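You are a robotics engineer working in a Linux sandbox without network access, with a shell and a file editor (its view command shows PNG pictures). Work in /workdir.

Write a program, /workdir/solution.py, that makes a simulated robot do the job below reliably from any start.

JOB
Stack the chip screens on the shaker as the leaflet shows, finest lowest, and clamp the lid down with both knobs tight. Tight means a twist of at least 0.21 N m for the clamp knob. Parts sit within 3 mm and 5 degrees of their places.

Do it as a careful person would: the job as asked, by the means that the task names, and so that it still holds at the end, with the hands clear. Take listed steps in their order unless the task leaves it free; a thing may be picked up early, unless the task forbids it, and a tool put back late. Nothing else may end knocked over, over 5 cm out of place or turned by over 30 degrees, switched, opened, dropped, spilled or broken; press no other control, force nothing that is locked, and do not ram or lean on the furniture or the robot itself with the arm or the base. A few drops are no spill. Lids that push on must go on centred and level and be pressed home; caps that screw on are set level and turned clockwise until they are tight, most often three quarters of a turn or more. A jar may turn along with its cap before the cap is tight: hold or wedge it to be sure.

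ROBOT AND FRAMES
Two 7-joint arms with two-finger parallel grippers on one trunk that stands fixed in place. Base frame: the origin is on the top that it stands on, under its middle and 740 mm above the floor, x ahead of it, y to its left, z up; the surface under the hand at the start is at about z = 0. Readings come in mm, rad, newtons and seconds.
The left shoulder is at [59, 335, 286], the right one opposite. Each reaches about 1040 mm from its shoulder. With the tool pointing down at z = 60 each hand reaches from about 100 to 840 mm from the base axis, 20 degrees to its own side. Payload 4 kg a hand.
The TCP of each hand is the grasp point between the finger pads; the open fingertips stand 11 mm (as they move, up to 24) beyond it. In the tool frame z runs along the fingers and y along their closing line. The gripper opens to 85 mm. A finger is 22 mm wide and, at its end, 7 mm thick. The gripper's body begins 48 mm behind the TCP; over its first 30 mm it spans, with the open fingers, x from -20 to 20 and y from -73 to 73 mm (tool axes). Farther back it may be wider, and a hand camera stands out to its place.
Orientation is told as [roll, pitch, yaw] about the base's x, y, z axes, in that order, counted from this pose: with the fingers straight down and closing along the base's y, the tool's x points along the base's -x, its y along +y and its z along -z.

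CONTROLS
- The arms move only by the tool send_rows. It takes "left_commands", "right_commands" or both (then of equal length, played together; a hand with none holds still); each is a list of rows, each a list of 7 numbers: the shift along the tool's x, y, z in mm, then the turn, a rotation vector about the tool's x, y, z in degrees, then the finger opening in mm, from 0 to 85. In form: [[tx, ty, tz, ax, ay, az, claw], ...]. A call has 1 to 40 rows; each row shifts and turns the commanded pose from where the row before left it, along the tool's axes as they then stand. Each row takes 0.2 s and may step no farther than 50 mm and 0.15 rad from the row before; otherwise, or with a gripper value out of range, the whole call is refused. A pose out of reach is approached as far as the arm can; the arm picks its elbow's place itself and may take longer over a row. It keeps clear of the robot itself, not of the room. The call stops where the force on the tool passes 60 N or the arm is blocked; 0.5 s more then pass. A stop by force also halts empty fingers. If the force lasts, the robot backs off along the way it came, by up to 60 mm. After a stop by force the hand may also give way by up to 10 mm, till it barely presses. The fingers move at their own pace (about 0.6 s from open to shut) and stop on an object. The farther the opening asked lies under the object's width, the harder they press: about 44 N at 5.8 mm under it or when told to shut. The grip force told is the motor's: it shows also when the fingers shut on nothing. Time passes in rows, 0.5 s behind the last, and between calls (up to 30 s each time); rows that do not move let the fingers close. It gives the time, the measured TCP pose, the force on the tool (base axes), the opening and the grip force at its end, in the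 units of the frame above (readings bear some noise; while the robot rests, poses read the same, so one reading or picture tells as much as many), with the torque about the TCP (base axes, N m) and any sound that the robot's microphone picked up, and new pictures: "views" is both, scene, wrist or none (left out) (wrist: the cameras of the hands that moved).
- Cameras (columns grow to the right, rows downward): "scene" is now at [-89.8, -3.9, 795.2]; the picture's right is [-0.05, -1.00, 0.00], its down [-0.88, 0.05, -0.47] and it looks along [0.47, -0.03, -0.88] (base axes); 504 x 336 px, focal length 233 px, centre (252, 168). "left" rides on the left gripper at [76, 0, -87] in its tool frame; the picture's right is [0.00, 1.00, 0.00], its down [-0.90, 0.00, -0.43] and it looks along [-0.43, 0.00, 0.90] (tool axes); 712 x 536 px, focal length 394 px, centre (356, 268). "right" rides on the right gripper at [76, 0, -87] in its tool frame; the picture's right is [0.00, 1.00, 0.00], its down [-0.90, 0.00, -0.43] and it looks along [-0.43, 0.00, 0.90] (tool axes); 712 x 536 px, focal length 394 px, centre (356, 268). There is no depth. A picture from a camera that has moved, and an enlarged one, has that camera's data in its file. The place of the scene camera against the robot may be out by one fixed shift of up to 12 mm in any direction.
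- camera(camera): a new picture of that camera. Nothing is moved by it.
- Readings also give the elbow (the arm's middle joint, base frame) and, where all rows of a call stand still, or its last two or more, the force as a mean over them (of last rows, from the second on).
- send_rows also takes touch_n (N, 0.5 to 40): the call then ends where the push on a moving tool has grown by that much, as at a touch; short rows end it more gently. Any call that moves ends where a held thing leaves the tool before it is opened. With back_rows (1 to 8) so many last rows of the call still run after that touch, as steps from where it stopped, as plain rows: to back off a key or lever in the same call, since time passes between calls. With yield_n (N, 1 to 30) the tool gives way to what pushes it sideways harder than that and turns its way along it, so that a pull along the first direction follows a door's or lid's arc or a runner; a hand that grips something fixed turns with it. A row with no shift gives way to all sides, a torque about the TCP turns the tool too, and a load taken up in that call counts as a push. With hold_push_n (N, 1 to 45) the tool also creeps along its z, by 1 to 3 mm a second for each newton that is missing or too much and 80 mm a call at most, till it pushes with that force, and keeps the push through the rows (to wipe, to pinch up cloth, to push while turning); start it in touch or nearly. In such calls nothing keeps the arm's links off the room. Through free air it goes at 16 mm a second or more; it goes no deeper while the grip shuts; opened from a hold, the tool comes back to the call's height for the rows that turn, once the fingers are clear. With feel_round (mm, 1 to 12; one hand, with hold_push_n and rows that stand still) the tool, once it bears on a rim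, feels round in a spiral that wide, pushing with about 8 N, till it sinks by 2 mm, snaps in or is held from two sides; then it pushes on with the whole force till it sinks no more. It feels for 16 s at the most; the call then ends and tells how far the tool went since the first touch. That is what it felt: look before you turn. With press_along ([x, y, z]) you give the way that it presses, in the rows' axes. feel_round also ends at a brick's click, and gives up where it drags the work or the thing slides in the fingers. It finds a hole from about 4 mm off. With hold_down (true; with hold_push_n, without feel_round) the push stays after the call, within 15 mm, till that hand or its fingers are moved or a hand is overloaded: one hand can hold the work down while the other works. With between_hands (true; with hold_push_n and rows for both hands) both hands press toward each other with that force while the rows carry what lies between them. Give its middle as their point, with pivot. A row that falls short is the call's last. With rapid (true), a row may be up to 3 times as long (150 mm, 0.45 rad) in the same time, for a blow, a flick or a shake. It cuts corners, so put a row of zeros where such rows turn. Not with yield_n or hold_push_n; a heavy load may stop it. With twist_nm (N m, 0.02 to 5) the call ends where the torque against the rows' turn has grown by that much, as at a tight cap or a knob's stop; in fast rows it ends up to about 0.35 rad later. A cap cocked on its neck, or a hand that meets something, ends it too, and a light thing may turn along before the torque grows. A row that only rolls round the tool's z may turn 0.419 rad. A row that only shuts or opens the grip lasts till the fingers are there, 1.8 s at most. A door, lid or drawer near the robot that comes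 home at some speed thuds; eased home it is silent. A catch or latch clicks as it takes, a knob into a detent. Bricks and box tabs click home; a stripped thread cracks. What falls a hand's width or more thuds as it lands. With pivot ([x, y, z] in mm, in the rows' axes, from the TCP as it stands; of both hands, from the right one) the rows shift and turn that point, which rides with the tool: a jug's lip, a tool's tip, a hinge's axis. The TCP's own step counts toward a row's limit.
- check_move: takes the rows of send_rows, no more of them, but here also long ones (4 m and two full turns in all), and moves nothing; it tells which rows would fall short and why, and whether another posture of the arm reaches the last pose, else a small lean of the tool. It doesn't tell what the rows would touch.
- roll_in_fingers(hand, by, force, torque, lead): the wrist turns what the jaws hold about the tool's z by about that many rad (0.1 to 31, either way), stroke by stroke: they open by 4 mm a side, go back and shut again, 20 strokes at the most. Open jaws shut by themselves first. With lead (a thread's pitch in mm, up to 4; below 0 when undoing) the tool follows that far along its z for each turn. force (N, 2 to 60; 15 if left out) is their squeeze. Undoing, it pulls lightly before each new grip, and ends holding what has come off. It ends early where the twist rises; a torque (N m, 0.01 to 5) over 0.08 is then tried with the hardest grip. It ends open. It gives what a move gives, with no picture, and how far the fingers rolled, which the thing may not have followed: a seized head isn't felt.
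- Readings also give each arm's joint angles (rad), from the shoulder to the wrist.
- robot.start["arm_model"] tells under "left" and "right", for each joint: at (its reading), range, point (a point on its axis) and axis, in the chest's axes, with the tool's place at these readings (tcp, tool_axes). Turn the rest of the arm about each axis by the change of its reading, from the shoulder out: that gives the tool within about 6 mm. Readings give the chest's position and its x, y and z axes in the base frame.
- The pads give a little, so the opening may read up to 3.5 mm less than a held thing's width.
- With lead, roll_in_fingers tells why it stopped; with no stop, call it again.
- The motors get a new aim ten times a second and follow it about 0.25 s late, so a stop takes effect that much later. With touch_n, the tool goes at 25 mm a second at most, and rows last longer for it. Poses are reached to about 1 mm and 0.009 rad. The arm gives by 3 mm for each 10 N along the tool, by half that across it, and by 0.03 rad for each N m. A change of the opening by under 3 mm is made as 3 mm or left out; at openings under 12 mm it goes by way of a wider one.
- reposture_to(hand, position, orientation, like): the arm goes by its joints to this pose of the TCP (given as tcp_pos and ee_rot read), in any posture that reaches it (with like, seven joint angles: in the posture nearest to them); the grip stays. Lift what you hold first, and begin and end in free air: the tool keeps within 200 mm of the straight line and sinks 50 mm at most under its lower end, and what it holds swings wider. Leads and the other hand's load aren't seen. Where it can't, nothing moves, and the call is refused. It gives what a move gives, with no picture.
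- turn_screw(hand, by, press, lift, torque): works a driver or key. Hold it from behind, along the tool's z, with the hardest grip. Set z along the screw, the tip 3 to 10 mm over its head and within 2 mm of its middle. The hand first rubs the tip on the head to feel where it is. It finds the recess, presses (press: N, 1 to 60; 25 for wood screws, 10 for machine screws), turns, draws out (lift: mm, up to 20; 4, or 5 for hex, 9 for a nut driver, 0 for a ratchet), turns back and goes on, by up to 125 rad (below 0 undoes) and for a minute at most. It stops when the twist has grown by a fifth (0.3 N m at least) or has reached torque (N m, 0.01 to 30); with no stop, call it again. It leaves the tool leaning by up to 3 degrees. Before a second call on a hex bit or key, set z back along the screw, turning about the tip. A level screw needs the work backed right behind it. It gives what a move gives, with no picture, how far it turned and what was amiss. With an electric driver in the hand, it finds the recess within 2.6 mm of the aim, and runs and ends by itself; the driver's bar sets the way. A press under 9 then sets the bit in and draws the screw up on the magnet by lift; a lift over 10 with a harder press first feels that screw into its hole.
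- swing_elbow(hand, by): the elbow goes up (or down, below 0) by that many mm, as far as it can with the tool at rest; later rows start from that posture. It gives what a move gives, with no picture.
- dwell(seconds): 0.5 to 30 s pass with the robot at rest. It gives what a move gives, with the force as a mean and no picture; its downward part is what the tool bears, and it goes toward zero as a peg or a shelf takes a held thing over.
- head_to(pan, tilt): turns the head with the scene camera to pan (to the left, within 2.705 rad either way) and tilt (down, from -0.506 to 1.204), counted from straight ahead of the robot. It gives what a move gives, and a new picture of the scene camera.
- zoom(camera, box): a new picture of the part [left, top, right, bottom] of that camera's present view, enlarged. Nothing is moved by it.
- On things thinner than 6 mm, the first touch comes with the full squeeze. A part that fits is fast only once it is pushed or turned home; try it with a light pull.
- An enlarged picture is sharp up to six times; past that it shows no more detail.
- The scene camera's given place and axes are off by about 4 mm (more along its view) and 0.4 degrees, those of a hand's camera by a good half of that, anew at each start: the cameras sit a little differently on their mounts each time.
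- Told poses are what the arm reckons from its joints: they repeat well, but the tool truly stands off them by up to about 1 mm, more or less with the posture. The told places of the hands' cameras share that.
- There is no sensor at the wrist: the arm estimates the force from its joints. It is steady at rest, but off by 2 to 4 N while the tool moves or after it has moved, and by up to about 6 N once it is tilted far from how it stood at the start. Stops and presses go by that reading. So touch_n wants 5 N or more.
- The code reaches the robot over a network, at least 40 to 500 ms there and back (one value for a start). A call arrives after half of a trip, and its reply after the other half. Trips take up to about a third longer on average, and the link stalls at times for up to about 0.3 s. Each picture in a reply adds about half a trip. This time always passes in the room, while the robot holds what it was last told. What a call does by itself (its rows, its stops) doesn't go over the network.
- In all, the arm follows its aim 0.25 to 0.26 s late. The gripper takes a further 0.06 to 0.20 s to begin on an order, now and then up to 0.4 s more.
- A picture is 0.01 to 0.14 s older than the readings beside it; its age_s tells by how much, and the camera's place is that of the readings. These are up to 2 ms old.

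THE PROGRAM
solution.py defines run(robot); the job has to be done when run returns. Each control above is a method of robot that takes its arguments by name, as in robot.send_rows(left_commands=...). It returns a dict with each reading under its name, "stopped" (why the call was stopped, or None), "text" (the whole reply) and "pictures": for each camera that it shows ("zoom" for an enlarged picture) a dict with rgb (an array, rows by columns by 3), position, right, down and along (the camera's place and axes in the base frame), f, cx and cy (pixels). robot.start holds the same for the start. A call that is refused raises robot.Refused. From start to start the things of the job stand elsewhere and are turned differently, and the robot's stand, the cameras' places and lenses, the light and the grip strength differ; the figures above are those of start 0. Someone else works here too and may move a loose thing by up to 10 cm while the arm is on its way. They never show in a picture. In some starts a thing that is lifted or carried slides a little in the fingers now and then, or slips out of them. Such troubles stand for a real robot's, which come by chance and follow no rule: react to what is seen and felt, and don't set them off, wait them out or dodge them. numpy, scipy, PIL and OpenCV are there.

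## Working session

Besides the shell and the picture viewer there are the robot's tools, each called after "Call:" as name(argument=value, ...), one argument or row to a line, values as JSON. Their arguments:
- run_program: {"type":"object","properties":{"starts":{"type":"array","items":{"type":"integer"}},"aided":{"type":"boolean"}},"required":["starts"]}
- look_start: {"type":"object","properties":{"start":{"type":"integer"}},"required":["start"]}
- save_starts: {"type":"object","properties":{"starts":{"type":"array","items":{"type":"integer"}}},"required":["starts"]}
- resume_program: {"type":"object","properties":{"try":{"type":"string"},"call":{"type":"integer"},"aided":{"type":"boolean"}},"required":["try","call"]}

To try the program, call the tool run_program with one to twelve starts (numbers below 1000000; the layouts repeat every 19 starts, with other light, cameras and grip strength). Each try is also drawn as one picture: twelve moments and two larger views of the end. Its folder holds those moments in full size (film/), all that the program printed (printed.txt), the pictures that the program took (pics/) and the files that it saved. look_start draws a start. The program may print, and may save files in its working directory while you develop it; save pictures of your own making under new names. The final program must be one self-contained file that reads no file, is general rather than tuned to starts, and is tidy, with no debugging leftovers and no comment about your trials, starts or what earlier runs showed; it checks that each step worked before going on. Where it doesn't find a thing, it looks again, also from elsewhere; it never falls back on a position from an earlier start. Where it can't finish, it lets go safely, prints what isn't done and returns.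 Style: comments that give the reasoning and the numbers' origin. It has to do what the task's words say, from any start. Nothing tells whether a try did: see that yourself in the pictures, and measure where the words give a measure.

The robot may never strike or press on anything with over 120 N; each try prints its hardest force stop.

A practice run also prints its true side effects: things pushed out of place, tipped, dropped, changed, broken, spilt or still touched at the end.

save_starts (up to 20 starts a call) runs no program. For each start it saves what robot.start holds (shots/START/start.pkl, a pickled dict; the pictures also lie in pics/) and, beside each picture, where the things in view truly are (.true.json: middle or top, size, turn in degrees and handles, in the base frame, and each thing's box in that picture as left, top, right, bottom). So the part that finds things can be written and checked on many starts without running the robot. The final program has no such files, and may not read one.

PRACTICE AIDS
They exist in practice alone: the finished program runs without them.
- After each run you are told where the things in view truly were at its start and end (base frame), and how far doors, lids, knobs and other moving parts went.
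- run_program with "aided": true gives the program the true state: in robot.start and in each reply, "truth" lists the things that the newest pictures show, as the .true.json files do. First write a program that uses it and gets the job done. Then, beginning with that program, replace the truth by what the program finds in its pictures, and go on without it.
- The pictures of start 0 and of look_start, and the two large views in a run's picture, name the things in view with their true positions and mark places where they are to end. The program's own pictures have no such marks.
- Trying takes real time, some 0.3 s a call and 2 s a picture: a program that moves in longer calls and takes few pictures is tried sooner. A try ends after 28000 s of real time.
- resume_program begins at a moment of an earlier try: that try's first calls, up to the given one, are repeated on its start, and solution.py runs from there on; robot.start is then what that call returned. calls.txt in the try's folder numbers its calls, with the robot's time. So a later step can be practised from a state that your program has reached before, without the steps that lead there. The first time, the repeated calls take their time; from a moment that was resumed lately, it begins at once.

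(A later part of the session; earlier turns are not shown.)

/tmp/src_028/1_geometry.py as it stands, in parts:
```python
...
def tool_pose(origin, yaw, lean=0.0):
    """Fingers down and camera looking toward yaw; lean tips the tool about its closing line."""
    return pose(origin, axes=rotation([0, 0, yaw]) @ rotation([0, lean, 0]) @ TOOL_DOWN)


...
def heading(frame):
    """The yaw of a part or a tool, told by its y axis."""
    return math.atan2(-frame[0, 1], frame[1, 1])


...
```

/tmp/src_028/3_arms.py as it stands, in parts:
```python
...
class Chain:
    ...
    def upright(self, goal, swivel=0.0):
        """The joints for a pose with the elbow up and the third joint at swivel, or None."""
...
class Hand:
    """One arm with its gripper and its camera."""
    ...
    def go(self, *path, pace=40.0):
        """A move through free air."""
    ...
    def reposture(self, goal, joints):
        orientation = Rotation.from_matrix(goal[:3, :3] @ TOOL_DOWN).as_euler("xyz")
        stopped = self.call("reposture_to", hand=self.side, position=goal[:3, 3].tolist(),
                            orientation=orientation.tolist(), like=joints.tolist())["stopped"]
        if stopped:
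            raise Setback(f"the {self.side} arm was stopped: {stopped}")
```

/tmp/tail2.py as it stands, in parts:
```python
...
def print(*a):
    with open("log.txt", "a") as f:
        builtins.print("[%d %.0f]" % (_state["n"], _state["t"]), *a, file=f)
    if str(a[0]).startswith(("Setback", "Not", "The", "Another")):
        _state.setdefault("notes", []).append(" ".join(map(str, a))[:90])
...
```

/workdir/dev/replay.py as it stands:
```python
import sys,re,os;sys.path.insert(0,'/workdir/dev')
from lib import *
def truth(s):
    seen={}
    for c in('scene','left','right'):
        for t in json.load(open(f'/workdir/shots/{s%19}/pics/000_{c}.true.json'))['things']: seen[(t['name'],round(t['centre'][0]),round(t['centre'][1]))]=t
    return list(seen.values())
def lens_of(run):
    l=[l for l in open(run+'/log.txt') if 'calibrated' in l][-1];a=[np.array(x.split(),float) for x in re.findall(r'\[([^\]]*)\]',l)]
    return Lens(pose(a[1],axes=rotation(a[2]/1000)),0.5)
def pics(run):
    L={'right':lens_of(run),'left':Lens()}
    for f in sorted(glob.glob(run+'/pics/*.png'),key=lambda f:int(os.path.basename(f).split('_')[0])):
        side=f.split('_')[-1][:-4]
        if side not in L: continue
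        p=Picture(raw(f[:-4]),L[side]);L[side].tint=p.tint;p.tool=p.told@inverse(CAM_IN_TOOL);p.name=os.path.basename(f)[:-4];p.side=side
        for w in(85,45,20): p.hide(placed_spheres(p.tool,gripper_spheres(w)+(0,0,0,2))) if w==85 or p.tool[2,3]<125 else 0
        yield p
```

```bash
cd /workdir && cat src/6_job.py | sed -n 320,600p
```

```text
            print("   set down", name, np.round(aside, 1), round(early, 1), (hand.now[:2, 3] - tool[:2, 3]).round(1), hand.force)  # DEBUG
            self.check_hold(hand)
            if early < play:
                return early
            height = early + 4
            hand.go(raised(hand.now, 9))
        thing.bad_spots.append(goal)
        raise Setback(f"the {name} does not go down")

    def let_go(self, hand, state):
        thing, hand.load = hand.load, None
        thing.state, thing.scale = state, 0.0
        hand.set_opening(thing.kind.grasp.opening)
        self.withdraw(hand)

    def put_down(self, hand):
        """Get rid of a part that cannot go on to its goal: on a free spot, or else right here."""
        thing, hand.grip = hand.load, hand.taken
        thing.pose = hand.now @ hand.grip
        try:
            if hand.width > EMPTY:
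                hand.move([raised(hand.now, self.planner.headroom(thing.pose))], 10)
            path = self.planner.way_down(hand) if hand.width > EMPTY else None
            if path:
                hand.move(path[1:], 30)
            if hand.width > EMPTY:
                hand.move([raised(hand.now, -(hand.now @ hand.grip)[2, 3] - 3)], 3, touch_n=6)
        finally:
            thing.pose = hand.now @ hand.grip
            thing.lose(upset=True)
            self.let_go(hand, "loose")

    def inspect(self, thing, goal, aside=4.0):
        """A fitted part's pose as the right hand sees it from where it stands, or None."""
        picture = self.picture(self.right)
        fit = best_fit([picture], thing.kind, goal, (aside, aside, 6, 0.03, 0.03, 0 if thing.kind.round else 0.3),
                       reach=5)
        turn = mesh_turn(picture, fit.pose) if thing.kind.labelled else None
        print("   inspect", thing.kind.name, (fit.pose[:3, 3] - goal[:3, 3]).round(1), np.degrees(rotation_vector(fit.pose @ pose(yaw=turn or 0) @ inverse(goal))).round(1), "s%.2f v%.2f e%.2f" % (fit.support, fit.in_view, fit.error))  # DEBUG
        return fit.pose @ pose(yaw=turn or 0) if fit.support > 0.45 else None

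    # ---- stacking

    def put_aside(self, thing):
        """Put a part where the right hand can take it from above.  Gives whether a hand could."""
        thing.bad_spots.append(thing.pose)
        plan = self.planner.relay(thing, self.places(thing.kind))
        if plan is None:
            return False
        print("   relay", thing.kind.name, plan.hand.side, round(math.pi - tilt(plan.grasp), 2), thing.pose[:2, 3].round(), plan.goal[:2, 3].round())  # DEBUG
        self.pick(thing, plan)
        self.carry(plan.hand, plan.goal)
        self.set_down(plan.hand, plan.goal)
        thing.pose = plan.goal
        self.let_go(plan.hand, "loose")
        self.look(plan.hand)
        return True

    def clear_corners(self):
        """Move out a part that the stack would shut in.  Gives True when there is none to move."""
        for thing in self.world.things[1:]:
            self.find(thing)
            if self.planner.shut_in_later(thing) and self.put_aside(thing):
                return False
        return True

    def bring(self, thing, plan):
        """Take a part to its place and see that it sits there."""
        hand, name = plan.hand, thing.kind.name
        self.pick(thing, plan)
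        self.carry(hand, plan.goal)
        early = self.set_down(hand, plan.goal)
        if early < -7 and self.fitted:
            self.fitted.pop().lose(upset=True)
            raise Setback(f"there is nothing under the {name}")
        if thing.kind is KNOB:
            hand.load, thing.pose = None, raised(plan.goal, early)
            self.run_down(thing)
            return
        thing.pose = plan.goal
        self.let_go(hand, "placed")
        seen = self.inspect(thing, plan.goal)
        if seen is None or not in_place(thing.kind, seen, plan.goal):
            thing.lose(upset=True)
            raise Setback(f"the {name} does not seem to sit right")

    def fit(self):
        """Fill the next place.  Gives False if a part was only brought nearer."""
        kind = PLACES[len(self.fitted)][0]
        place = self.place(kind)
        # Of two alike, one that has gone astray comes first: it may lie in the other's way.
        thing = min(self.world.loose(kind),
                    key=lambda thing: -1 if thing.pose is None or thing.upset else apart(thing.pose, place))
        self.find(thing)
        if kind.labelled:
            self.find_label(thing)
            if thing.pose is None:
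                raise Setback(f"the {kind.name} is not where it was")
        turn_known = thing.label_known or not kind.labelled
        if turn_known and in_place(kind, thing.pose, place):
            thing.pose = pose((*place[:2, 3], thing.pose[2, 3]), heading(thing.pose))
            if kind is KNOB:
                self.straddle(thing)
                self.run_down(thing)
        else:
            plan = turn_known and self.planner.transfer(self.right, thing, thing.pose, 0, self.places(kind))
            if not plan:
                # If it is hemmed in, a neighbour goes first.
                if any(map(self.put_aside, (thing, *self.world.neighbours(thing)))):
                    return False
                # Have a closer look, and give all grasps and spots another chance.
                thing.upset, thing.bad_spots, self.planner.barred = True, [], []
                raise Setback(f"no hand can take the {kind.name}")
            print("fit", kind.name, thing.pose[:2, 3].round(1), round(math.degrees(heading(thing.pose))), thing.votes if kind.labelled else "", "tool yaw", round(math.degrees(heading(thing.pose @ plan.grasp))), round(math.degrees(heading(plan.goal @ plan.grasp))))  # DEBUG
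            self.bring(thing, plan)
        thing.state = "placed"
        self.fitted.append(thing)
        return True

    # ---- the knobs

    def measure_knob(self, knob):
        """Note its yaw, and its height if that differs by over the 3 mm that one picture may err by."""
        seen = self.inspect(knob, knob.pose, 0.5)
        if seen is not None:
            z = (seen if abs(seen[2, 3] - knob.pose[2, 3]) > 3 else knob.pose)[2, 3]
            knob.pose = pose((*knob.pose[:2, 3], z), heading(seen))
        return seen is not None

    def straddle(self, knob):
        """Put the open fingers on either side of a knob's flats, with the wrist wound back."""
        hand = self.right

        def unwound(tool):
            joints = self.planner.posture(hand, tool)
            return math.inf if joints is None else abs(joints[6] - STROKE / 2)

        tool = min((knob.pose @ grasp for grasp in grasps(KNOB, 0)), key=unwound)
        self.travel(hand, raised(tool, 70), KNOB.grasp.opening)
        self.measure_knob(knob)
        tool = min((knob.pose @ grasp for grasp in grasps(KNOB, 0)), key=lambda other: mismatch(other, tool)[1])
        hand.settle(raised(tool, 30))
        if hand.lower(tool, 4, 8) > 3:
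            raise Setback("the fingers met something at a knob")
        hand.settle(tool)

    def run_down(self, knob):
        """Spin the knob between the fingers down to 1 mm over its washer, or else off again."""
        hand, knob.state = self.right, "loose"
        for _ in range(3):
            stopped = None
            while not stopped and (turns := min((knob.pose[2, 3] - KNOB_Z - 1) / PITCH, 2)) > 0.05:
                rolled, stopped = hand.spin(turns)
                knob.pose = pose(knob.pose[:3, 3] - (0, 0, max(rolled, 0.1) * PITCH), heading(hand.now))
                print("   rolled", round(rolled, 2), stopped, knob.pose[2, 3].round(1), hand.now[:3, 3], hand.joints[6])  # DEBUG
                hand.settle(knob.pose @ tool_pose((0, 0, KNOB.grasp.height), 0))
            hand.go(raised(hand.now, 70), pace=20)
            if not self.measure_knob(knob):
                knob.lose(upset=True)
                raise Setback("a knob does not show on its rod")
            if knob.pose[2, 3] < KNOB_Z + 3:
                return
            self.straddle(knob)
        hand.spin(-4.9)
        hand.load, knob.state = knob, "held"
        hand.grip = hand.taken = inverse(tool_pose((0, 0, KNOB.grasp.height), 0))
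        hand.set_opening(0)
        raise Setback("a knob does not run down its thread")

    def stroke(self, opening, limit):
        """Turn the fingers round a knob in 15 steps, or till the twist is at a limit.  Gives the readings."""
        hand, twists = self.right, []
        hand.set_opening(opening)
        # The first step only takes up the give of the pads.
        hand.screw(STROKE / 15)
        while len(twists) < 3 or (len(twists) < 14 and np.mean(twists[-3:]) < limit):
            twists.append(hand.screw(STROKE / 15))
        hand.set_opening(KNOB.grasp.opening)
        hand.go(raised(hand.now, 70), pace=20)
        return np.array(twists)

    def tighten(self, knob, zero):
        """One stroke in the hardest grip.  Gives the twist that the knob withstood, or None if it gave."""
        self.straddle(knob)
        before = heading(knob.pose)
        twists = self.stroke(0, zero + TIGHT) - zero
        # A weak grip slips before it gets to TIGHT; then the knob stays put.
        stayed = self.measure_knob(knob) and abs(wrapped(heading(knob.pose) - before, TURN / 6)) < 0.15
        print("   stroke", round(knob.pose[1, 3]), len(twists), "stayed" if stayed else "", round(math.degrees(wrapped(before - heading(knob.pose), TURN / 6))), "zero %.2f mean %.2f" % (zero, twists.mean()), np.round(twists[-6:], 2), knob.pose[2, 3].round(1), self.right.joints[6])  # DEBUG
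        if twists[-3:].mean() >= TIGHT:
            return twists[-3:].mean()
        if stayed:
            return PEAK * twists.mean()
        knob.pose = at_height(knob.pose, max(knob.pose[2, 3] - PITCH * STROKE / TURN, KNOB_Z - 1.5))
        return None

    def clamp(self):
        """The bar rocks on the lid's boss, so the knobs take turns until each has held twice running."""
        knobs, held = self.fitted[-2:], []
        # The wrist's estimate of the twist is off by up to 0.2 N m; open fingers show by how much.
        self.straddle(knobs[1])
        zero = self.stroke(KNOB.grasp.opening, math.inf).mean()
        # Fifteen strokes take a knob down by 8 mm, far more than is left.
        for knob in knobs * 15:
            twist = self.tighten(knob, zero)
            held = [] if twist is None else held + [twist]
            if len(held) >= 4 and np.mean(held) > ASKED:
                print(f"The knobs withstand a twist of about {np.mean(held):.2f} N m.")
                return True
            if len(held) == 8:
                break
        raise GiveUp("the knobs do not prove tight")

    # ---- the whole

    def recover(self):
        """After a setback, leave both hands empty and off what they were at."""
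        for hand in self.hands:
            try:
                if hand.load:
                    self.put_down(hand)
                elif hand.now[2, 3] < TRAVEL_LEVELS[-1]:
                    if hand.opening == 0:
                        hand.set_opening(KNOB.grasp.opening)
                    self.withdraw(hand)
            except Setback as setback:
                print(f"Setback: {setback}")

    def persist(self, step):
        """Try a step until it gives a result."""
        for _ in range(14):
            try:
                if step():
                    return
            except Setback as setback:
                print(f"Setback: {setback}")
                self.recover()
                self.setbacks += 1
                if self.setbacks > 40:
                    break
        raise GiveUp("too many setbacks")

    def do(self):
        for hand in self.hands:
            self.look(hand, self.robot.start["pictures"].get(hand.side))
        self.find(self.world.shaker)
        self.persist(self.calibrate)
        # Everything is found before anything is moved, so that no move runs into what is unknown.
        for thing in (self.world.leaflet, *self.world.things):
            self.find(thing)
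        print("found", [(t.kind.name, *t.pose[:2, 3].round().tolist()) for t in self.world.standing()], self.world.left, self.world.right, self.world.far)  # DEBUG
        self.world.note_firm_ground()
        self.planner.choose_rests()
        self.persist(self.clear_corners)
        while len(self.fitted) < len(PLACES):
            self.persist(self.fit)
        self.persist(self.clamp)

    def clear_hands(self):
        self.recover()
        for hand in self.hands:
            try:
                if mismatch(hand.now, hand.rest)[0] > 20:
                    self.travel(hand, hand.rest)
            except Setback as setback:
                print(f"The {hand.side} hand stays where it is: {setback}")


def run(robot):
    job = Job(robot)
    try:
        job.do()
        print("Done: the screens are stacked, and the lid is clamped down with both knobs tight.")
    except Exception as reason:   # also after what was not foreseen, the hands are to let go safely
        left = [f"fit the {kind.name}" for kind, _, _ in PLACES[len(job.fitted):]] + ["tighten the knobs"]
        print(f"Not finished: {reason}.  Still to do: {', '.join(left)}.")
    job.clear_hands()
```

```bash
cd /workdir && cat src/5_planner.py
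```

```text
# ---------------------------------------------------------------- planning moves

HOVER = 110.0                     # from here a grasp is looked at before the hand goes in
CARRY_LEVELS = (58, 140, 262)     # of a load's underside: just over the deck, between, over the rods
TRAVEL_LEVELS = (110, 210, 310)   # of an empty hand's TCP; the last clears rods and leaflet
LEANS = (0, 0.15, 0.3, 0.45, 0.6, 0.75)   # close to its shoulder an arm only reaches in aslant


def backed(tool, by):
    return tool @ pose((0, 0, -by))


def bulk(opening, kind=None, grip=None):
    """Spheres in the tool's frame for the hand and what it holds."""
    spheres = [WRIST_SPHERES, gripper_spheres(opening)]
    if kind:
        points = carried(grip, kind.outline[::1 + len(kind.outline) // 90])
        spheres.append(np.column_stack([points, np.zeros(len(points))]))
    return np.vstack(spheres)


@functools.cache
def grasps(kind, lean):
    """Poses of the tool in a part's frame; a leaning one is raised to keep its tips as high."""
    grasp, tip, tools = kind.grasp, fingertip(kind.grasp.width), []
    slides = grasp.slides if lean else (0,)
    for yaw, offset, slide, side in itertools.product(grasp.yaws, grasp.offsets, slides, {-lean, lean}):
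        tool = (pose(yaw=math.radians(yaw)) @ tool_pose((slide, 0, 0), 0, side)
                @ pose((4 * np.sign(side), offset, 7 - tip)))
        lowest = carried(tool, [(-11, 0, tip), (11, 0, tip)])[:, 2].min()
        tools.append(raised(tool, grasp.height - tip - lowest))
    return tools


def ways(start, end, level, shoulder):
    """Paths from start to end, shortest first: up to the level, across while turning, then in.

    Some come in sideways from a point short of the end, and rise only there.  One draws
    back toward the shoulder as it rises, since an outstretched arm cannot go straight up.
    """
    first, last = (np.append(frame[:2, 3], max(level, frame[2, 3])) for frame in (start, end))
    low = min(first[2], last[2])
    tracks = [([first, last], [])]
    for distance, bearing in itertools.product((110, 165), np.radians((0, 25, -25, 60, -60, 90, -90))):
        via = np.append(last[:2] - distance * np.array([math.cos(bearing), math.sin(bearing)]), low)
        inward = [np.append(via[:2], last[2]), last]
        tracks += [([first, via], inward), ([first, np.array([via[0], first[1], low]), via], inward)]
    tracks.sort(key=lambda track: np.linalg.norm(np.diff(track[0] + track[1], axis=0)[:, :2], axis=1).sum())
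    tracks.append(([first + 0.2 * (shoulder - first) * (1, 1, 0), last], []))
    short = wrapped(heading(end) - heading(start))
    for turn in (short, short - math.copysign(TURN, short)):
        tipping = rotation_vector(start[:3, :3].T @ rotation([0, 0, -turn]) @ end[:3, :3])
        for across, inward in tracks:
            # Three poses to a leg keep each turn under half a circle.
            legs = [np.linspace(a, b, 4)[1:] for a, b in zip(across, across[1:])]
            points = np.vstack([across[0], *legs])
            covered = np.cumsum(np.append(0, np.linalg.norm(np.diff(points, axis=0), axis=1) + 0.01))
            axes = [rotation([0, 0, turn * share]) @ start[:3, :3] @ rotation(tipping * share)
                    for share in covered / covered[-1]]
            yield [start, *(pose(point, axes=turned) for point, turned in zip(points, axes)),
                   *(pose(point, axes=end[:3, :3]) for point in inward), end]


@dataclass
class Plan:
    hand: Hand
    start: np.ndarray   # the part's pose at the start
    grasp: np.ndarray   # the tool's pose in the part's frame
    goal: np.ndarray    # the part's pose at the end


class Planner:
    """Checks an arm's moves against the world, with the other arm at rest."""

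    def __init__(self, world, left, right):
        self.world, self.left, self.right = world, left, right
        self.other = {}    # for each hand, the other arm's bulk
        self.barred = []   # poses of the tool in which a grasp has failed
        self.choose_rests()

    def choose_rests(self):
        """A hand rests drawn back, high, and as far out as the table is known to go."""
        for hand, other, edge in ((self.left, self.right, self.world.left),
                                  (self.right, self.left, self.world.right)):
            outward = math.copysign(1, edge)
            hand.rest = tool_pose((250, outward * min(abs(edge) - 130, 600), 440), -QUARTER * outward)
            self.other[other] = hand.spheres(hand.chain.upright(hand.rest))

    # ---- room for the hand and the arm

    def gap(self, hand, spheres, skip=None):
        """The least distance from the spheres to anything else; 25 mm less to the other arm."""
        if np.min(spheres[:, 2] - spheres[:, 3]) < 0:
            return -1.0
        other = self.other[hand]
        near = spheres[np.abs(spheres[:, 1] - other[:, 1].mean()) < 330]
        between = cdist(near[:, :3], other[:, :3]) - near[:, 3:] - other[:, 3] - 25
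        return min(self.world.clearance(spheres, skip), between.min(initial=math.inf))

    def room(self, hand, path, spheres, skip=None):
        """The least gap round the hand along a path."""
        poses = [path[0]] + in_steps(path, 12)
        return self.gap(hand, np.vstack([placed_spheres(frame, spheres) for frame in poses]), skip)

    def posture(self, hand, tool):
        """Joints for a pose, with the elbow up or as little aside as the trunk asks; or None."""
        for swivel in (0, 0.25, -0.25, 0.5, -0.5):
            joints = hand.chain.upright(tool, swivel)
            if joints is None and swivel == 0:
                break
            if joints is not None and self.gap(hand, hand.chain.link_spheres(joints)) > 25:
                return joints
        return None

    def postures(self, hand, joints, path):
        """The joints at the end of a path, or None if the arm cannot follow it freely."""
        links = []
        for frame in in_steps(path, 40):
            joints = hand.chain.reach(joints, frame)
            if not hand.chain.allowed(joints):
                return None
            links.append(hand.chain.link_spheres(joints))
        return joints if self.gap(hand, np.vstack(links)) > 10 else None

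    # ---- paths

    def route(self, hand, joints, start, end, spheres, levels, ending, skip=None):
        """A free path at the lowest level that has one, or None.

        ending tells whether the joints that a path ends in will do.
        """
        margin = min(12, *(self.room(hand, [frame], spheres, skip) - 1 for frame in (start, end)))
        for level in levels:
            paths = ways(start, end, level, hand.chain.shoulder)
            if skip is None:   # an empty hand may have to leave a corner the way that it came in
                paths = itertools.chain(paths, (path[::-1] for path in ways(end, start, level, hand.chain.shoulder)))
            for path in paths:
                if self.room(hand, path, spheres, skip) >= margin:
                    last = self.postures(hand, joints, path)
                    if last is not None and ending(last):
                        return path
        return None

    def empty_route(self, hand, joints, start, end, spheres, like=None):
        """A path for an empty hand, or None.  With like, the elbow ends as in those joints."""
        def ending(last):
            return like is None or math.dist(hand.chain.elbow(last), hand.chain.elbow(like)) < 90

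        return self.route(hand, joints, start, end, spheres, TRAVEL_LEVELS, ending)

    def staging(self, hand, near, swivel=0.0):
        """A high pose toward this one in which the tool is free to spin round, and its joints."""
        shoulder = hand.chain.shoulder[:2]
        line = near[:2, 3] - shoulder
        x, y = shoulder + line * np.clip(np.linalg.norm(line), 300, 480) / np.linalg.norm(line)
        y = np.clip(y, self.world.right + 130, self.world.left - 130)
        for turn in (0, 0.4, -0.4):
            stage = tool_pose((max(x, 220), y, 370), heading(near) + turn)
            joints = hand.chain.upright(stage, swivel)
            if joints is not None:
                return stage, joints
        raise Setback(f"the {hand.side} arm has no room to turn")

    def way_up(self, hand, spheres):
        """A path for an empty hand to where it can spin round.  There always is a last resort."""
        above = self.staging(hand, hand.now)[0]
        path = self.empty_route(hand, hand.joints, hand.now, above, spheres)
        # Close to the trunk the spheres may forbid what the robot itself allows.
        roomy = (way for level in TRAVEL_LEVELS for way in ways(hand.now, above, level, hand.chain.shoulder)
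                 if self.room(hand, way, spheres) > 5 and hand.can_follow(way[1:]))
        return path or next(roomy, [hand.now, at_height(hand.now, above[2, 3])])

    @staticmethod
    def headroom(goal):
        """How far above its goal a part is free of what it goes into or onto."""
        if goal[2, 3] < DECK / 2:
            return CARRY_LEVELS[0]
        return SKIRT + 14 if goal[2, 3] < BAR_Z - 15 else max(ROD_TOP + 12 - goal[2, 3], 0)

    def carry_route(self, hand, joints, start, thing, grip, goal, levels=CARRY_LEVELS):
        """A path for a held part to just over its goal, as low as can be: it may slip."""
        tool = goal @ inverse(grip)
        end = raised(tool, self.headroom(goal))

        def ending(last):
            return self.postures(hand, last, [end, tool]) is not None

        return self.route(hand, joints, start, end, bulk(thing.kind.grasp.width, thing.kind, grip),
                          np.add(levels, tool[2, 3] - goal[2, 3]), ending, thing)

    def whole_route(self, thing, plan, joints, levels=CARRY_LEVELS):
        """A plan's path from hovering over the part in these joints to its goal, or None."""
        tool = plan.start @ plan.grasp
        path = [backed(tool, HOVER), tool, raised(tool, CARRY_LEVELS[0])]
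        joints = self.postures(plan.hand, joints, path)
        if joints is None:
            return None
        carry = self.carry_route(plan.hand, joints, path[-1], thing, inverse(plan.grasp), plan.goal, levels)
        return carry and [tool, *carry, plan.goal @ plan.grasp]

    # ---- grasps and places

    def stance(self, hand, tool, opening, back, skip, least_room=4):
        """A score for going straight in to a tool pose from so far back, or None."""
        path = [backed(tool, back), tool]
        joints = self.posture(hand, tool)
        if joints is None or self.posture(hand, path[0]) is None:
            return None
        room = self.room(hand, path, bulk(opening), skip)
        if room < least_room:
            return None
        # Room round the hand counts most, then room in the wrist's and the elbow's ranges.
        return min(room, 20) - 6 * max(abs(joints[6]) - 1.8, 0) - 20 * max(joints[3] - 2.2, 0)

    def takes(self, hand, thing, where, lean, back, known):
        """The scores, by their numbers, of the grasps that work with the thing at this pose."""
        scores = {}
        for number, grasp in enumerate(grasps(thing.kind, lean)):
            tool = where @ grasp
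            key = (back, *np.round(np.append(tool[:3, 3], tool[:3, :3] * 20)))
            if key not in known:
                known[key] = self.stance(hand, tool, thing.kind.grasp.opening, back, thing)
            if known[key] is not None:
                scores[number] = known[key]
        return scores

    def shut_in_later(self, thing):
        """Whether the stack, by the time that a part is due, would leave no steep grasp 8 mm of room."""
        later = copy.copy(self)
        world = later.world = copy.copy(self.world)
        world.things = [Thing(kind, world.shaker.pose @ pose((0, y, z)))
                        for kind, y, z in PLACES[:self.world.things.index(thing)]]
        return apart(thing.pose, world.shaker.pose) < 220 and not any(
            later.stance(hand, thing.pose @ grasp, thing.kind.grasp.opening, HOVER, thing, 8) is not None
            for lean in LEANS[:3] for hand in (self.right, self.left) for grasp in grasps(thing.kind, lean))

    def transfer(self, hand, thing, start, lean, goals):
        """The best way for a hand to bring a thing to one of the goals (rank, pose), or None."""
        tools, known, options = grasps(thing.kind, lean), {}, []
        takes = {number: score for number, score in self.takes(hand, thing, start, lean, HOVER, known).items()
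                 if not any(alike(start @ tools[number], other, 25, 0.3) for other in self.barred)}
        for rank, goal in goals if takes else ():
            turn = abs(wrapped(heading(goal) - heading(start)))
            options += [(takes[number] + score + rank - 2 * turn, Plan(hand, start, tools[number], goal))
                        for number, score in self.takes(hand, thing, goal, lean, 40, known).items()
                        if number in takes]
        plans = [plan for _, plan in sorted(options, key=lambda option: -option[0])]
        # Neighbours in the list are much alike, so a few are tried from all over its better half.
        for level, plan in itertools.product(CARRY_LEVELS, plans[::1 + len(plans) // 16][:8]):
            if self.whole_route(thing, plan, self.posture(hand, backed(start @ plan.grasp, HOVER)), [level]):
                return plan
        return None

    def free_spots(self, thing, near):
        """Bare places within the right hand's reach: roomy, well in reach and near a pose first."""
        radius, spots = thing.kind.radius, []
        # With its middle 15 mm inside firm ground, a part cannot tip off the table.
        for x, y in itertools.product(range(130, 620, 20), np.arange(*np.add(self.world.firm, (15, -15)), 20)):
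            reach, spot = math.dist((x, y), self.right.chain.shoulder[:2]), pose((x, y, 0))
            if 290 < reach < 740 and self.world.seen_share(spot[:2, 3], radius + 10) > 0.95:
                room = self.world.clearance(np.array([(x, y, 0, radius)]), thing)
                if room > 12:
                    awkward = max(abs(reach - 500) - 130, 0)
                    spots.append((min(room, 50) - apart(spot, near) / 8 - awkward / 3, spot))
        found = []
        for _, spot in sorted(spots, key=lambda spot: -spot[0]):
            if all(apart(spot, other) > 55 for other in found):
                found.append(spot)
        return found

    def layings(self, thing):
        """For each free spot, best first, the poses that a thing may be put down in there."""
        for spot in self.free_spots(thing, thing.pose):
            goals = [pose(spot[:3, 3], heading(thing.pose) + turn) for turn in np.radians((0, 60, -60, 120, -120))]
            yield [goal for goal in goals if not any(alike(goal, bad, 50, 0.6) for bad in thing.bad_spots)]

    def way_down(self, hand):
        """A path for a held part to just over a free spot, or None."""
        thing = hand.load
        for goal in itertools.chain(*self.layings(thing)):
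            if self.stance(hand, goal @ inverse(hand.grip), thing.kind.grasp.opening, 40, thing) is not None:
                path = self.carry_route(hand, hand.joints, hand.now, thing, hand.grip, goal)
                if path and hand.can_follow(path[1:]):
                    return path
        return None

    def stopovers(self, thing, places):
        """Poses on the table (rank, pose) with a grasp that also suits one of the thing's places."""
        known, goals = {}, []
        useful = set().union(*(self.takes(self.right, thing, place, 0, 40, known) for _, place in places))
        for order, layings in enumerate(self.layings(thing)):
            for goal in layings:
                scores = self.takes(self.right, thing, goal, 0, HOVER, known)
                best = sorted(scores[number] for number in useful & set(scores))[-3:]
                if best and best[-1] > 2:
                    goals.append((np.mean(best) + len(best) - 2 * order, goal))
            if len(goals) > 25:
                break
        return goals

    def relay(self, thing, places):
        """A plan to put a thing where the right hand can bring it to its place from, or None."""
        goals = self.stopovers(thing, places)
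        for lean, hand in itertools.product(LEANS, (self.right, self.left)):
            while plan := self.transfer(hand, thing, thing.pose, lean, goals):
                if self.transfer(self.right, thing, plan.goal, 0, places):
                    return plan
                goals = [(rank, goal) for rank, goal in goals if apart(goal, plan.goal) > 1]
        return None
```

```bash
cd /workdir && cut -c1-260 runs/029_start146/log.txt | tail -50
```

```text
[258 490]    grip clamp bar r 26.1  | [ 0.5 -0.1  1.4] [-0.  -0.   0.4] s0.68 v0.54 e0.21 | [ 0.5 -0.1  1.2] [-0.2 -0.1  0.3] s0.68 v0.54 e0.22
[263 500]    set down clamp bar [0 0] 8.6 [-0.6  0.8] [ 0.1  2.6 -3.3]
[265 501]    grip clamp bar r 26.1  | [-0.6 -0.1  1.6] [-0.  -0.1  0.4] s0.71 v0.51 e0.21 | [-0.7 -0.1  1.4] [ 0.1 -0.4  0.4] s0.74 v0.53 e0.21
[270 509]    set down clamp bar [1. 0.] 7.3 [-0.2 -0.6] [-3.9  2.6 -1.6]
[272 510]    grip clamp bar r 26.1  | [0.5 0.  2.6] [-0.  -0.1  0.4] s0.63 v0.54 e0.25 | [-1.  -0.2  1.1] [-0.2 -4.   0.9] s0.75 v0.51 e0.20
[277 517]    set down clamp bar [-1.  0.] 2.2 [-0.1 -0.1] [-1.1  1.8 -2.6]
[280 521]    inspect clamp bar [-0.6 -0.8 -1.5] [-0.5 -0.2 -0.1] s0.82 v1.00 e0.18
[280 521] fit washer [429.   -2.8] 0  tool yaw -90 -90
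[290 535]    grip washer r 24.1  | [ 0.1 -0.3  0.3] [ 0. -0.  0.] s1.00 v0.57 e0.05 | [-0.2 -0.4  0.7] [ 0.  -0.9 -0.1] s1.00 v0.57 e0.04
[297 547]    grip washer r 24.1  | [ 0.3 -0.2  0. ] [ 0. -0.  0.] s1.00 v0.57 e0.04 | [ 0.1 -0.2  0.3] [ 0.  -0.6  0.1] s1.00 v0.57 e0.04
[302 557]    set down washer [0 0] 0.7 [-0.5  0.6] [0.2 1.6 1.5]
[305 561]    inspect washer [-0.3 -0.4 -0.5] [-0.   0.1 -0. ] s0.98 v1.00 e0.10
[305 561] fit washer [223.  -79.8] 0  tool yaw -120 -90
[318 578]    grip washer r 23.2  | [-0.4 -0.1 -0.2] [ 0.  -0.  -0.1] s1.00 v0.53 e0.03 | [-0.9 -0.1  0.5] [-0.1 -1.7  0. ] s1.00 v0.54 e0.03
[325 588]    grip washer r 23.2  | [-0.3 -0.3 -0.3] [ 0.  -0.  -0.4] s1.00 v0.53 e0.06 | [-1.  -0.5  0.6] [-0.  -1.6 -0.1] s1.00 v0.55 e0.05
[330 598]    set down washer [0 0] 0.5 [-0.6  0.8] [1.2 2.9 0.5]
[333 602]    inspect washer [-0.3 -0.2 -1. ] [-0.1  0.1  0. ] s0.89 v1.00 e0.18
[333 602] fit knob [ 263.3 -147.1] -35  tool yaw -95 -90
[346 618]    grip knob r 32.8  | [ 0.5 -0.2 -0.8] [0.  0.  0.2] s1.00 v0.62 e0.04 | [ 0.6 -0.2 -0.9] [-0.1  0.4  0.3] s1.00 v0.61 e0.04
[353 629]    grip knob r 32.8  | [ 0.5 -0.2 -0.3] [0.  0.  0.2] s0.95 v0.61 e0.03 | [ 0.5 -0.2 -0.3] [-0.  -0.1  0.3] s0.97 v0.61 e0.03
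[358 638]    set down knob [0 0] 7.8 [-0.6  0.9] [-0.5  2.2 -1.2]
[359 688]    rolled 2.0 None 233.3 [ 414.9 -266.9  265.2] -1.756
[364 752]    rolled 2.0 None 230.8 [ 415.  -266.4  263.9] -1.752
[369 802]    rolled 1.43 None 229.0 [ 415.1 -266.3  260.5] -1.326
[375 808]    inspect knob [0.3 0.  0.3] [-0.   0.7  0.8] s0.86 v1.00 e0.20
[375 808]    relay knob left 0.0 [ 162. -105.] [190.  12.]
[379 827] Setback: the left arm cannot take the knob that way
[380 830]    relay knob left 0.0 [ 163. -107.] [190.  12.]
[381 838]    REFUSED left ['pick', 'approach', 'travel'] now [ 220. -105.  370.] 33 0.0 [-1.58 -0.42 -2.48  1.19 -0.25  1.61  1.62] goal [ 220. -107.  370.] 93 [1.22 0.37 0.   1.2  0.   1.57 0.31] n 381
[381 838] Setback: reposture_to was refused: it found no way there; nothing moved
[381 838]    relay knob left 0.0 [ 163. -107.] [190.  12.]
[382 847]    REFUSED left ['pick', 'approach', 'travel'] now [ 220. -105.  370.] 33 0.0 [-1.58 -0.42 -2.48  1.19 -0.25  1.61  1.61] goal [ 220. -107.  370.] 153 [ 1.22  0.37  0.    1.2   0.    1.57 -0.74] n 382
[382 847] Setback: reposture_to was refused: it found no way there; nothing moved
[382 847]    relay knob left 0.0 [ 163. -107.] [190.  12.]
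[383 857]    REFUSED left ['pick', 'approach', 'travel'] now [ 220. -105.  370.] 33 0.01 [-1.57 -0.41 -2.48  1.2  -0.24  1.6   1.61] goal [ 220. -107.  370.] -147 [ 1.22  0.37  0.    1.2   0.    1.57 -1.79] n 383
[383 857] Setback: reposture_to was refused: it found no way there; nothing moved
[383 857]    relay knob left 0.0 [ 163. -107.] [190.  12.]
[384 867]    REFUSED left ['pick', 'approach', 'travel'] now [ 221. -106.  370.] 33 0.01 [-1.58 -0.42 -2.48  1.18 -0.25  1.62  1.61] goal [ 220. -107.  370.] -87 [ 1.22  0.37  0.    1.2   0.    1.57 -2.84] n 384
[384 867] Setback: reposture_to was refused: it found no way there; nothing moved
[384 867]    relay knob left 0.0 [ 163. -107.] [190.  12.]
[386 873] Setback: the left arm cannot take the knob that way
[387 875]    relay knob right 0.3 [ 163. -106.] [190.  12.]
[402 908]    grip knob r 32.8  | [-0.5 -0.   0.5] [0.  0.  0.3] s1.00 v0.66 e0.15 | [-0.9  0.   1. ] [-0.3  0.6  0.8] s1.00 v0.67 e0.13
[409 915]    grip knob r 32.8  | [-0.6  0.3  0.6] [-0.   0.   1.6] s1.00 v0.68 e0.14 | [-0.7  0.3  0.7] [-0.3  0.8  0.9] s1.00 v0.67 e0.13
[414 924]    set down knob [0 0] -0.4 [-0.5  0.2] [-1.5  1.  -0.2]
[417 927] fit knob [189.8  12.5] 32  tool yaw -88 -90
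[430 942]    grip knob r 32.8  | [ 0.2 -0.1 -0.5] [ 0.   0.  -0.1] s1.00 v0.63 e0.04 | [ 0.4 -0.1 -0.7] [-0.1  0.8 -0. ] s1.00 v0.62 e0.04
[437 952]    grip knob r 32.8  | [ 0.1 -0.2 -0.4] [ 0.   0.  -0.2] s0.59 v0.62 e0.10 | [ 0.8 -0.3 -0.9] [-0.   1.8 -0.2] s0.62 v0.62 e0.17
[442 961]    set down knob [0 0] 7.9 [0.1 0.8] [0.2 4.4 0.4]
[442 961] Not finished: diagnosis only.  Still to do: fit the knob, tighten the knobs.
```

```bash
cd /workdir && grep -n "def reposture_to" -A28 dev/fake.py; cat dev/many.sh; cat /tmp/tail2.py; cat dev/tail.py; cat runs/028_start148/printed.txt | cut -c1-200; grep -n "reposture" runs/028_start148/calls.txt | cut -c1-260
```

```text
116:    def reposture_to(s,hand,position,orientation,like):
117-        a=s.q[hand];b=s.ik(hand,np.array(like),pose(position,axes=Rotation.from_euler('xyz',orientation).as_matrix()@TOOL_DOWN));s.repos+=1
118-        for u in np.linspace(0,1,25): s.q[hand]=a+u*(b-a);s.check(hand)
119-        s.t+=2+np.abs(b-a).max()*1.2;return s.reply()
120-    def roll_in_fingers(s,hand,by,force,torque,lead):
121-        T=s.tool(hand);th=min((t for t in s.W.things if t.kind is KNOB),key=lambda t:apart(t.pose,T));assert apart(th.pose,T)<3
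122-        s.held[hand]=None;th.state='loose';s.w[hand]=41.;left=(th.pose[2,3]-KNOB_Z+1.2)/1.25;d=min(by/TURN,max(left,0))
123-        th.pose=raised(th.pose,-d*1.25)@pose(yaw=-d*TURN);s.q[hand]=s.ik(hand,s.q[hand],raised(T,-d*1.25));s.t+=8+d*25;s.turns[th]=left<=by/TURN
124-        return s.reply('the twist at the wrist rose to the torque asked for' if s.turns[th] else None,**{'fingers rolled':d*TURN})
125-    def dwell(s,seconds): s.t+=seconds;return s.reply()
126-class FP(Picture):
127-    def __init__(s,T):
128-        s.frame=T@CAM_IN_TOOL;s.focal=394.;s.centre=np.array([355.5,267.5]);s.clear=np.ones((536,712),np.float32);s.tint=None;s.doubt=.5
129-def install(F):
130-    W=F.W
131-    def picture(job,hand,data=None):
132-        p=FP(hand.now);other=job.left if hand is job.right else job.right;F.t+=.4;F.shots+=1
133-        p.hide(np.vstack([placed_spheres(hand.now,gripper_spheres(hand.width)+(0,0,0,2)),other.spheres()]))
134-        sx,sy=W.shaker.pose[:2,3];m=np.zeros((536,712),np.float32)
135-        g=np.mgrid[0:536,0:712];ray=np.dstack([(g[1]-355.5)/394,(g[0]-267.5)/394,np.ones((536,712))])@p.frame[:3,:3].T
136-        at=p.frame[:2,3]+ray[...,:2]*(p.frame[2,3]/np.maximum(-ray[...,2:],1e-3))
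137-        m[(at[...,0]>-100)&(at[...,0]<sx+328)&(at[...,1]>sy-600)&(at[...,1]<sy+975)]=1
138-        p.ids=np.full(m.shape,-1,np.int32)
139-        bodies=[(t,carried(t.pose,t.kind.outline if t.kind is not LEAFLET else block((0,193),(-210,210),[0]).tolist()+block([193],(-210,210),[265]).tolist())) for t in(W.leaflet,W.shaker,*W.things)]
140-        bodies+=[(None,circle(52,z)+(x,y,0)) for x,y,z in[(0,0,0)]]+[(None,np.vstack([circle(50,0),circle(50,min(340,p.frame[2,3]-60))])+(60,y,0)) for y in(-330,330)]
141-        for i,(t,pts) in sorted(enumerate(bodies),key=lambda b:-np.linalg.norm(b[1][1].mean(0)-p.frame[:3,3])):
142-            px,dep=p.project(pts)
143-            if (dep>5).all() or (t is W.leaflet and (dep>5).mean()>.6):
144-                hull=cv2.convexHull(px.clip(-4e3,4e3).astype(np.int32));cv2.fillConvexPoly(m,hull,0);cv2.fillConvexPoly(p.ids,hull,i)
#!/bin/bash
# many.sh seeds...: run the stand-in on two processors
export OMP_NUM_THREADS=1 OPENBLAS_NUM_THREADS=1 OPENCV_FOR_THREADS_NUM=1
printf '%s\n' "$@" | xargs -P2 -n1 timeout 400 python3 /workdir/dev/fake.py 2>&1 | sort -n -s -k1,1 | cut -c1-260


import builtins, time, traceback, pickle, resource
_run, _state = run, {"t": 0, "n": 0}
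def print(*a):
    with open("log.txt", "a") as f:
        builtins.print("[%d %.0f]" % (_state["n"], _state["t"]), *a, file=f)
    if str(a[0]).startswith(("Setback", "Not", "The", "Another")):
        _state.setdefault("notes", []).append(" ".join(map(str, a))[:90])
class _Spy:
    def __init__(s, robot): s.robot, s.start, s.Refused = robot, robot.start, robot.Refused
    def __getattr__(s, name):
        def call(**k):
            o = getattr(s.robot, name)(**k)
            _state["n"] += 1
            if "t" in o: _state["t"] = o["t"]
            if o.get("stopped") and "as much as was asked" not in o["stopped"]: print("   stop:", name, o["stopped"])
            if name == "check_move" and any("short" in k for k in o): print("   check:", o["text"][:300])
            for line in o.get("text", "").split("\n"):
                if any(w in line.lower() for w in ("sound", "hear", "micro", "thud", "crack", "click")): print("   SOUND", line)
            if name == "send_rows" and 30 < o["right_gripper_width"] < 35: _state["F"] = o["right_finger_force"]
            return o
        return call
def run(robot):
    t0 = time.time()
    try:
        _run(_Spy(robot))
    except Exception:
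        print(traceback.format_exc()); builtins.print(traceback.format_exc()[-600:])
    notes = _state.get("notes", [])
    builtins.print("F", _state.get("F"), "cpu %.0f mem %d;" % (time.process_time(), resource.getrusage(0).ru_maxrss / 1000), len(notes), "notes:", " | ".join(notes[:3] + notes[3:][-1:]))
_rep = Hand.reposture
def _reposture(self, goal, joints):
    try: _rep(self, goal, joints)
    except Setback:
        print("   REFUSED", self.side, [f.name for f in traceback.extract_stack()][-4:-1], "now", self.now[:3,3].round(), round(math.degrees(heading(self.now))), round(math.pi-tilt(self.now),2), self.joints.round(2), "goal", goal[:3,3].round(), round(math.degrees(heading(goal))), joints.round(2), "n", _state["n"]); raise
Hand.reposture = _reposture
_rd = Job.run_down
def _run_down(self, knob):
    if len(self.fitted) == 10: raise GiveUp("diagnosis only")
    return _rd(self, knob)
Job.run_down = _run_down


import builtins, time, traceback, pickle, resource
_run, _state = run, {"t": 0, "n": 0}
def print(*a):
    with open("log.txt", "a") as f:
        builtins.print("[%d %.0f]" % (_state["n"], _state["t"]), *a, file=f)
    if str(a[0]).startswith(("Setback", "Not", "The", "Another")):
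        _state.setdefault("notes", []).append(" ".join(map(str, a))[:90])
class _Spy:
    def __init__(s, robot): s.robot, s.start, s.Refused = robot, robot.start, robot.Refused
    def __getattr__(s, name):
        def call(**k):
            o = getattr(s.robot, name)(**k)
            _state["n"] += 1
            if "t" in o: _state["t"] = o["t"]
            if o.get("stopped") and "as much as was asked" not in o["stopped"]: print("   stop:", name, o["stopped"])
            if name == "check_move" and any("short" in k for k in o): print("   check:", o["text"][:300])
            for line in o.get("text", "").split("\n"):
                if any(w in line.lower() for w in ("sound", "hear", "micro", "thud", "crack", "click")): print("   SOUND", line)
            if name == "send_rows" and 30 < o["right_gripper_width"] < 35: _state["F"] = o["right_finger_force"]
            return o
        return call
def run(robot):
    t0 = time.time()
    try:
        _run(_Spy(robot))
    except Exception:
        print(traceback.format_exc()); builtins.print(traceback.format_exc()[-600:])
    notes = _state.get("notes", [])
    builtins.print("F", _state.get("F"), "cpu %.0f mem %d;" % (time.process_time(), resource.getrusage(0).ru_maxrss / 1000), len(notes), "notes:", " | ".join(notes[:3] + notes[3:][-1:]))
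Setback: reposture_to was refused: it found no way there; nothing moved
Setback: reposture_to was refused: it found no way there; nothing moved
Setback: reposture_to was refused: it found no way there; nothing moved
The knobs withstand a twist of about 0.44 N m.
Done: the screens are stacked, and the lid is clamped down with both knobs tight.
47:47 111.1 s reposture_to
111:111 243.1 s reposture_to
143:143 300.5 s reposture_to
259:259 504.6 s reposture_to
346:346 648.8 s reposture_to
392:392 876.6 s reposture_to
```

```bash
cd /workdir && for d in runs/027_* runs/028_*; do echo $d $(grep -c reposture $d/calls.txt); done; sed -n 370,392p runs/029_start146/calls.txt | cut -c1-220
```

```text
runs/027_start133 4
runs/027_start134 0
runs/027_start135 2
runs/027_start136 3
runs/027_start137 0
runs/027_start138 3
runs/027_start139 5
runs/027_start140 0
runs/027_start141 3
runs/027_start142 7
runs/028_start143 1
runs/028_start144 1
runs/028_start145 2
runs/028_start146 4
runs/028_start147 4
runs/028_start148 6
runs/028_start149 1
runs/028_start150 4
runs/028_start151 2
runs/028_start152 6
370 803.2 s send_rows
371 804.4 s send_rows
372 805.5 s send_rows
373 806.7 s send_rows
374 808.4 s send_rows
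375 808.7 s camera
376 813.7 s send_rows
377 825.0 s send_rows
378 827.4 s send_rows
379 827.6 s camera
380 829.8 s send_rows
381 838.0 s send_rows
382 846.8 s send_rows
383 856.9 s send_rows
384 866.8 s send_rows
385 873.0 s send_rows
386 873.3 s camera
387 875.4 s send_rows
388 885.5 s send_rows
389 888.7 s send_rows
390 894.7 s send_rows
391 895.0 s camera
392 895.4 s check_move
```

```bash
cd /workdir && cat build.sh; cat > /tmp/tail3.py <<'EOF'


def run(robot):
    hand = Hand(robot, "left")
    print("start", hand.now[:3, 3].round(), hand.joints.round(2), hand.chain.limits.round(2).tolist())
    shoulder = hand.chain.shoulder[:2]
    line = hand.now[:2, 3] - shoulder
    for radius in (440, 400, 360, 325):
        xy = shoulder + line * radius / np.linalg.norm(line)
        stage = tool_pose((max(xy[0], 220), xy[1], 370), heading(hand.now))
        hand.go(stage)
        goal = tool_pose((max(xy[0], 220), xy[1], 370), heading(hand.now) + 1.0)
        joints = hand.chain.upright(goal)
        print(radius, hand.now[:3, 3].round(), hand.joints.round(2), "->", joints.round(2))
        try:
            hand.reposture(goal, joints)
            print("  ok", hand.joints.round(2))
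            break
        except Setback as s:
            print("  ", s)
EOF
./build.sh /tmp/tail3.py
```

```text
#!/bin/bash
# build.sh [final]: join the pieces; "final" drops the DEBUG lines
cd /workdir
if [ "$1" = final ]; then cat src/[0-9]_*.py | grep -v '# DEBUG$' > solution.py; else cat src/[0-9]_*.py $1 > solution.py; fi
python3 -m py_compile solution.py && wc -l solution.py
2080 solution.py
```

Call:
resume_program(
  try="029_start146",
  call=381,
)

```text
start 146: the program ran to its end; ended at 850 s after 6 calls; force stops 0; side effects: none; picture: runs/030_start146/film.png
truly, at the start (base frame, mm): catch pan middle [244.0, 239.0, 18.0], turned -172.0 degrees; blue screen middle [133.0, -582.0, 18.0], turned -63.0 degrees; green screen middle [320.0, 10.0, 18.0], turned -90.0 degrees; yellow screen middle [351.0, -583.0, 18.0], turned -53.0 degrees; red screen middle [156.0, 43.0, 18.0], turned 174.0 degrees; screen lid middle [419.0, -403.0, 15.0], turned 116.0 degrees; clamp bar middle [205.0, -311.0, 6.0], turned 118.0 degrees; nylon washer middle [223.0, -81.0, 3.0], turned 73.0 degrees; nylon washer middle [430.0, -3.0, 3.0], turned 50.0 degrees; clamp knob middle [262.0, -147.0, 10.0], turned 84.0 degrees; clamp knob middle [163.0, -106.0, 10.0], turned 92.0 degrees
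truly, at the end (base frame, mm): catch pan middle [415.0, -184.0, 58.0], turned 97.0 degrees; blue screen middle [415.0, -184.0, 86.0], turned -89.0 degrees; green screen middle [415.0, -186.0, 114.0], turned -90.0 degrees; yellow screen middle [415.0, -185.0, 142.0], turned -90.0 degrees; red screen middle [414.0, -186.0, 170.0], turned -90.0 degrees; screen lid middle [415.0, -185.0, 195.0], turned 115.0 degrees; clamp bar middle [414.0, -186.0, 216.0], turned 90.0 degrees; nylon washer middle [415.0, -103.0, 225.0], turned 102.0 degrees; nylon washer middle [415.0, -267.0, 225.0], turned 51.0 degrees; clamp knob middle [415.0, -267.0, 238.0], turned -66.0 degrees; clamp knob middle [163.0, -106.0, 10.0], turned 92.0 degrees
start [ 220. -105.  370.] [-1.58 -0.42 -2.48  1.19 -0.25  1.61  1.62] [[-3.0, 3.0], [-2.15, 2.15], [-3.0, 3.0], [0.3, 2.48], [-3.0, 3.0], [-1.99, 1.99], [-3.0, 3.0]]
440 [220. -79. 370.] [-1.55 -0.36 -2.46  1.28 -0.22  1.58  1.63] -> [1.2  0.3  0.   1.29 0.   1.54 0.38]
   reposture_to was refused: it found no way there; nothing moved
400 [220. -42. 370.] [-1.51 -0.27 -2.42  1.4  -0.18  1.54  1.64] -> [1.16 0.22 0.   1.41 0.   1.52 0.41]
   reposture_to was refused: it found no way there; nothing moved
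360 [220.  -4. 370.] [-1.5  -0.18 -2.44  1.49 -0.11  1.51  1.64] -> [1.12 0.14 0.   1.51 0.   1.5  0.46]
  ok [ 1.05  0.14 -0.08  1.51  0.01  1.5   0.44]
```

```bash
cd /workdir && ls runs/028_start148; awk '{d=$2-p; p=$2; if (d>5.5 && $4=="send_rows") print $1, d, $4; else if ($4=="reposture_to") print $1, d, $4}' runs/028_start148/calls.txt | awk '{printf "%s:%s%s  ", $1, $2, ($3=="reposture_to"?"R":"")}'; echo; grep -n "REFUSED\|Setback\|relay" runs/029_start148/log.txt | cut -c1-200
```

```text
calls.txt
film
film.png
pics
printed.txt
solution.py
1:10.8  6:8.8  10:6.5  29:7.4  43:7  45:11  47:3.2R  74:7.9  88:6.8  108:7.4  109:9.3  110:9  111:7.5R  126:6  140:6.2  142:7.4  143:3.4R  146:8.3  160:6.2  176:9.1  190:5.9  202:12.5  254:6.7  258:7.6  259:3R  316:7  317:7.3  345:8.1  346:5.6R  390:13.8  392:5.9R  421:17.9  436:8.8  519:6.2  579:6.3  636:6.3  882:6.8  
8:[54 125]    relay blue screen right 0.3 [ 143. -450.] [ 210. -591.]
52:[313 561]    relay knob left 0.0 [ 263. -305.] [ 410. -271.]
64:[385 825]    relay knob left 0.15 [ 195. -321.] [ 410. -271.]
```

```bash
cd /workdir && sed -n 100,114p runs/028_start148/calls.txt; cat > /tmp/tail3.py <<'EOF'


def run(robot):
    for side in ("left", "right"):
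        hand = Hand(robot, side)
        print(side, hand.now[:3, 3].round(), round(math.degrees(heading(hand.now))), hand.joints.round(2))
EOF
./build.sh /tmp/tail3.py; ls runs/028_start148/pics | head -50 | tr '\n' ' '
```

```text
100 190.2 s send_rows
101 190.4 s camera
102 195.8 s send_rows
103 196.3 s camera
104 199.9 s send_rows
105 200.2 s camera
106 207.2 s check_move
107 209.9 s send_rows
108 217.3 s send_rows
109 226.6 s send_rows
110 235.6 s send_rows
111 243.1 s reposture_to
112 245.4 s send_rows
113 245.7 s camera
114 246.6 s check_move
2066 solution.py
000_left.json 000_left.png 000_right.json 000_right.png 000_scene.json 000_scene.png 004_right.json 004_right.png 007_right.json 007_right.png 010_right.json 010_right.png 012_right.json 012_right.png 015_right.json 015_right.png 018_right.json 018_right.png 022_right.json 022_right.png 025_right.json 025_right.png 035_right.json 035_right.png 043_right.json 043_right.png 053_right.json 053_right.png 056_right.json 056_right.png 059_right.json 059_right.png 063_right.json 063_right.png 073_right.json 073_right.png 081_right.json 081_right.png 091_right.json 091_right.png 094_right.json 094_right.png 097_right.json 097_right.png 106_right.json 106_right.png 114_right.json 114_right.png 123_right.json 123_right.png 
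```

Call:
resume_program(
  try="028_start148",
  call=108,
)

```text
start 148: the program ran to its end; ended at 217 s after 0 calls; force stops 0; side effects: none; picture: runs/031_start148/film.png
truly, at the start (base frame, mm): catch pan middle [508.0, 206.0, 18.0], turned 85.0 degrees; blue screen middle [143.0, -451.0, 18.0], turned -4.0 degrees; green screen middle [313.0, 160.0, 18.0], turned -102.0 degrees; yellow screen middle [389.0, -551.0, 18.0], turned 17.0 degrees; red screen middle [266.0, 334.0, 18.0], turned -33.0 degrees; screen lid middle [394.0, -304.0, 15.0], turned 87.0 degrees; clamp bar middle [164.0, -42.0, 6.0], turned 42.0 degrees; nylon washer middle [283.0, 56.0, 3.0], turned 15.0 degrees; nylon washer middle [81.0, 135.0, 3.0], turned 28.0 degrees; clamp knob middle [263.0, -306.0, 10.0], turned -66.0 degrees; clamp knob middle [196.0, -321.0, 10.0], turned -163.0 degrees; leaflet middle [580.0, -274.0, 133.0], turned -91.0 degrees
truly, at the end (base frame, mm): catch pan middle [366.0, -85.0, 58.0], turned 82.0 degrees; blue screen middle [365.0, -84.0, 86.0], turned -90.0 degrees; green screen middle [313.0, 160.0, 18.0], turned -102.0 degrees; yellow screen middle [389.0, -551.0, 18.0], turned 17.0 degrees; red screen middle [266.0, 334.0, 18.0], turned -33.0 degrees; screen lid middle [394.0, -304.0, 15.0], turned 87.0 degrees; clamp bar middle [164.0, -42.0, 6.0], turned 42.0 degrees; nylon washer middle [283.0, 56.0, 3.0], turned 15.0 degrees; nylon washer middle [81.0, 135.0, 3.0], turned 28.0 degrees; clamp knob middle [263.0, -306.0, 10.0], turned -66.0 degrees; clamp knob middle [196.0, -321.0, 10.0], turned -163.0 degrees
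left [249. 580. 440.] -90 [-0.16 -0.02  0.76  1.44  0.02  1.71 -0.65]
right [221. 120. 370.] -57 [-1.62 -0.45 -2.54  1.13 -0.24  1.63  1.16]
```

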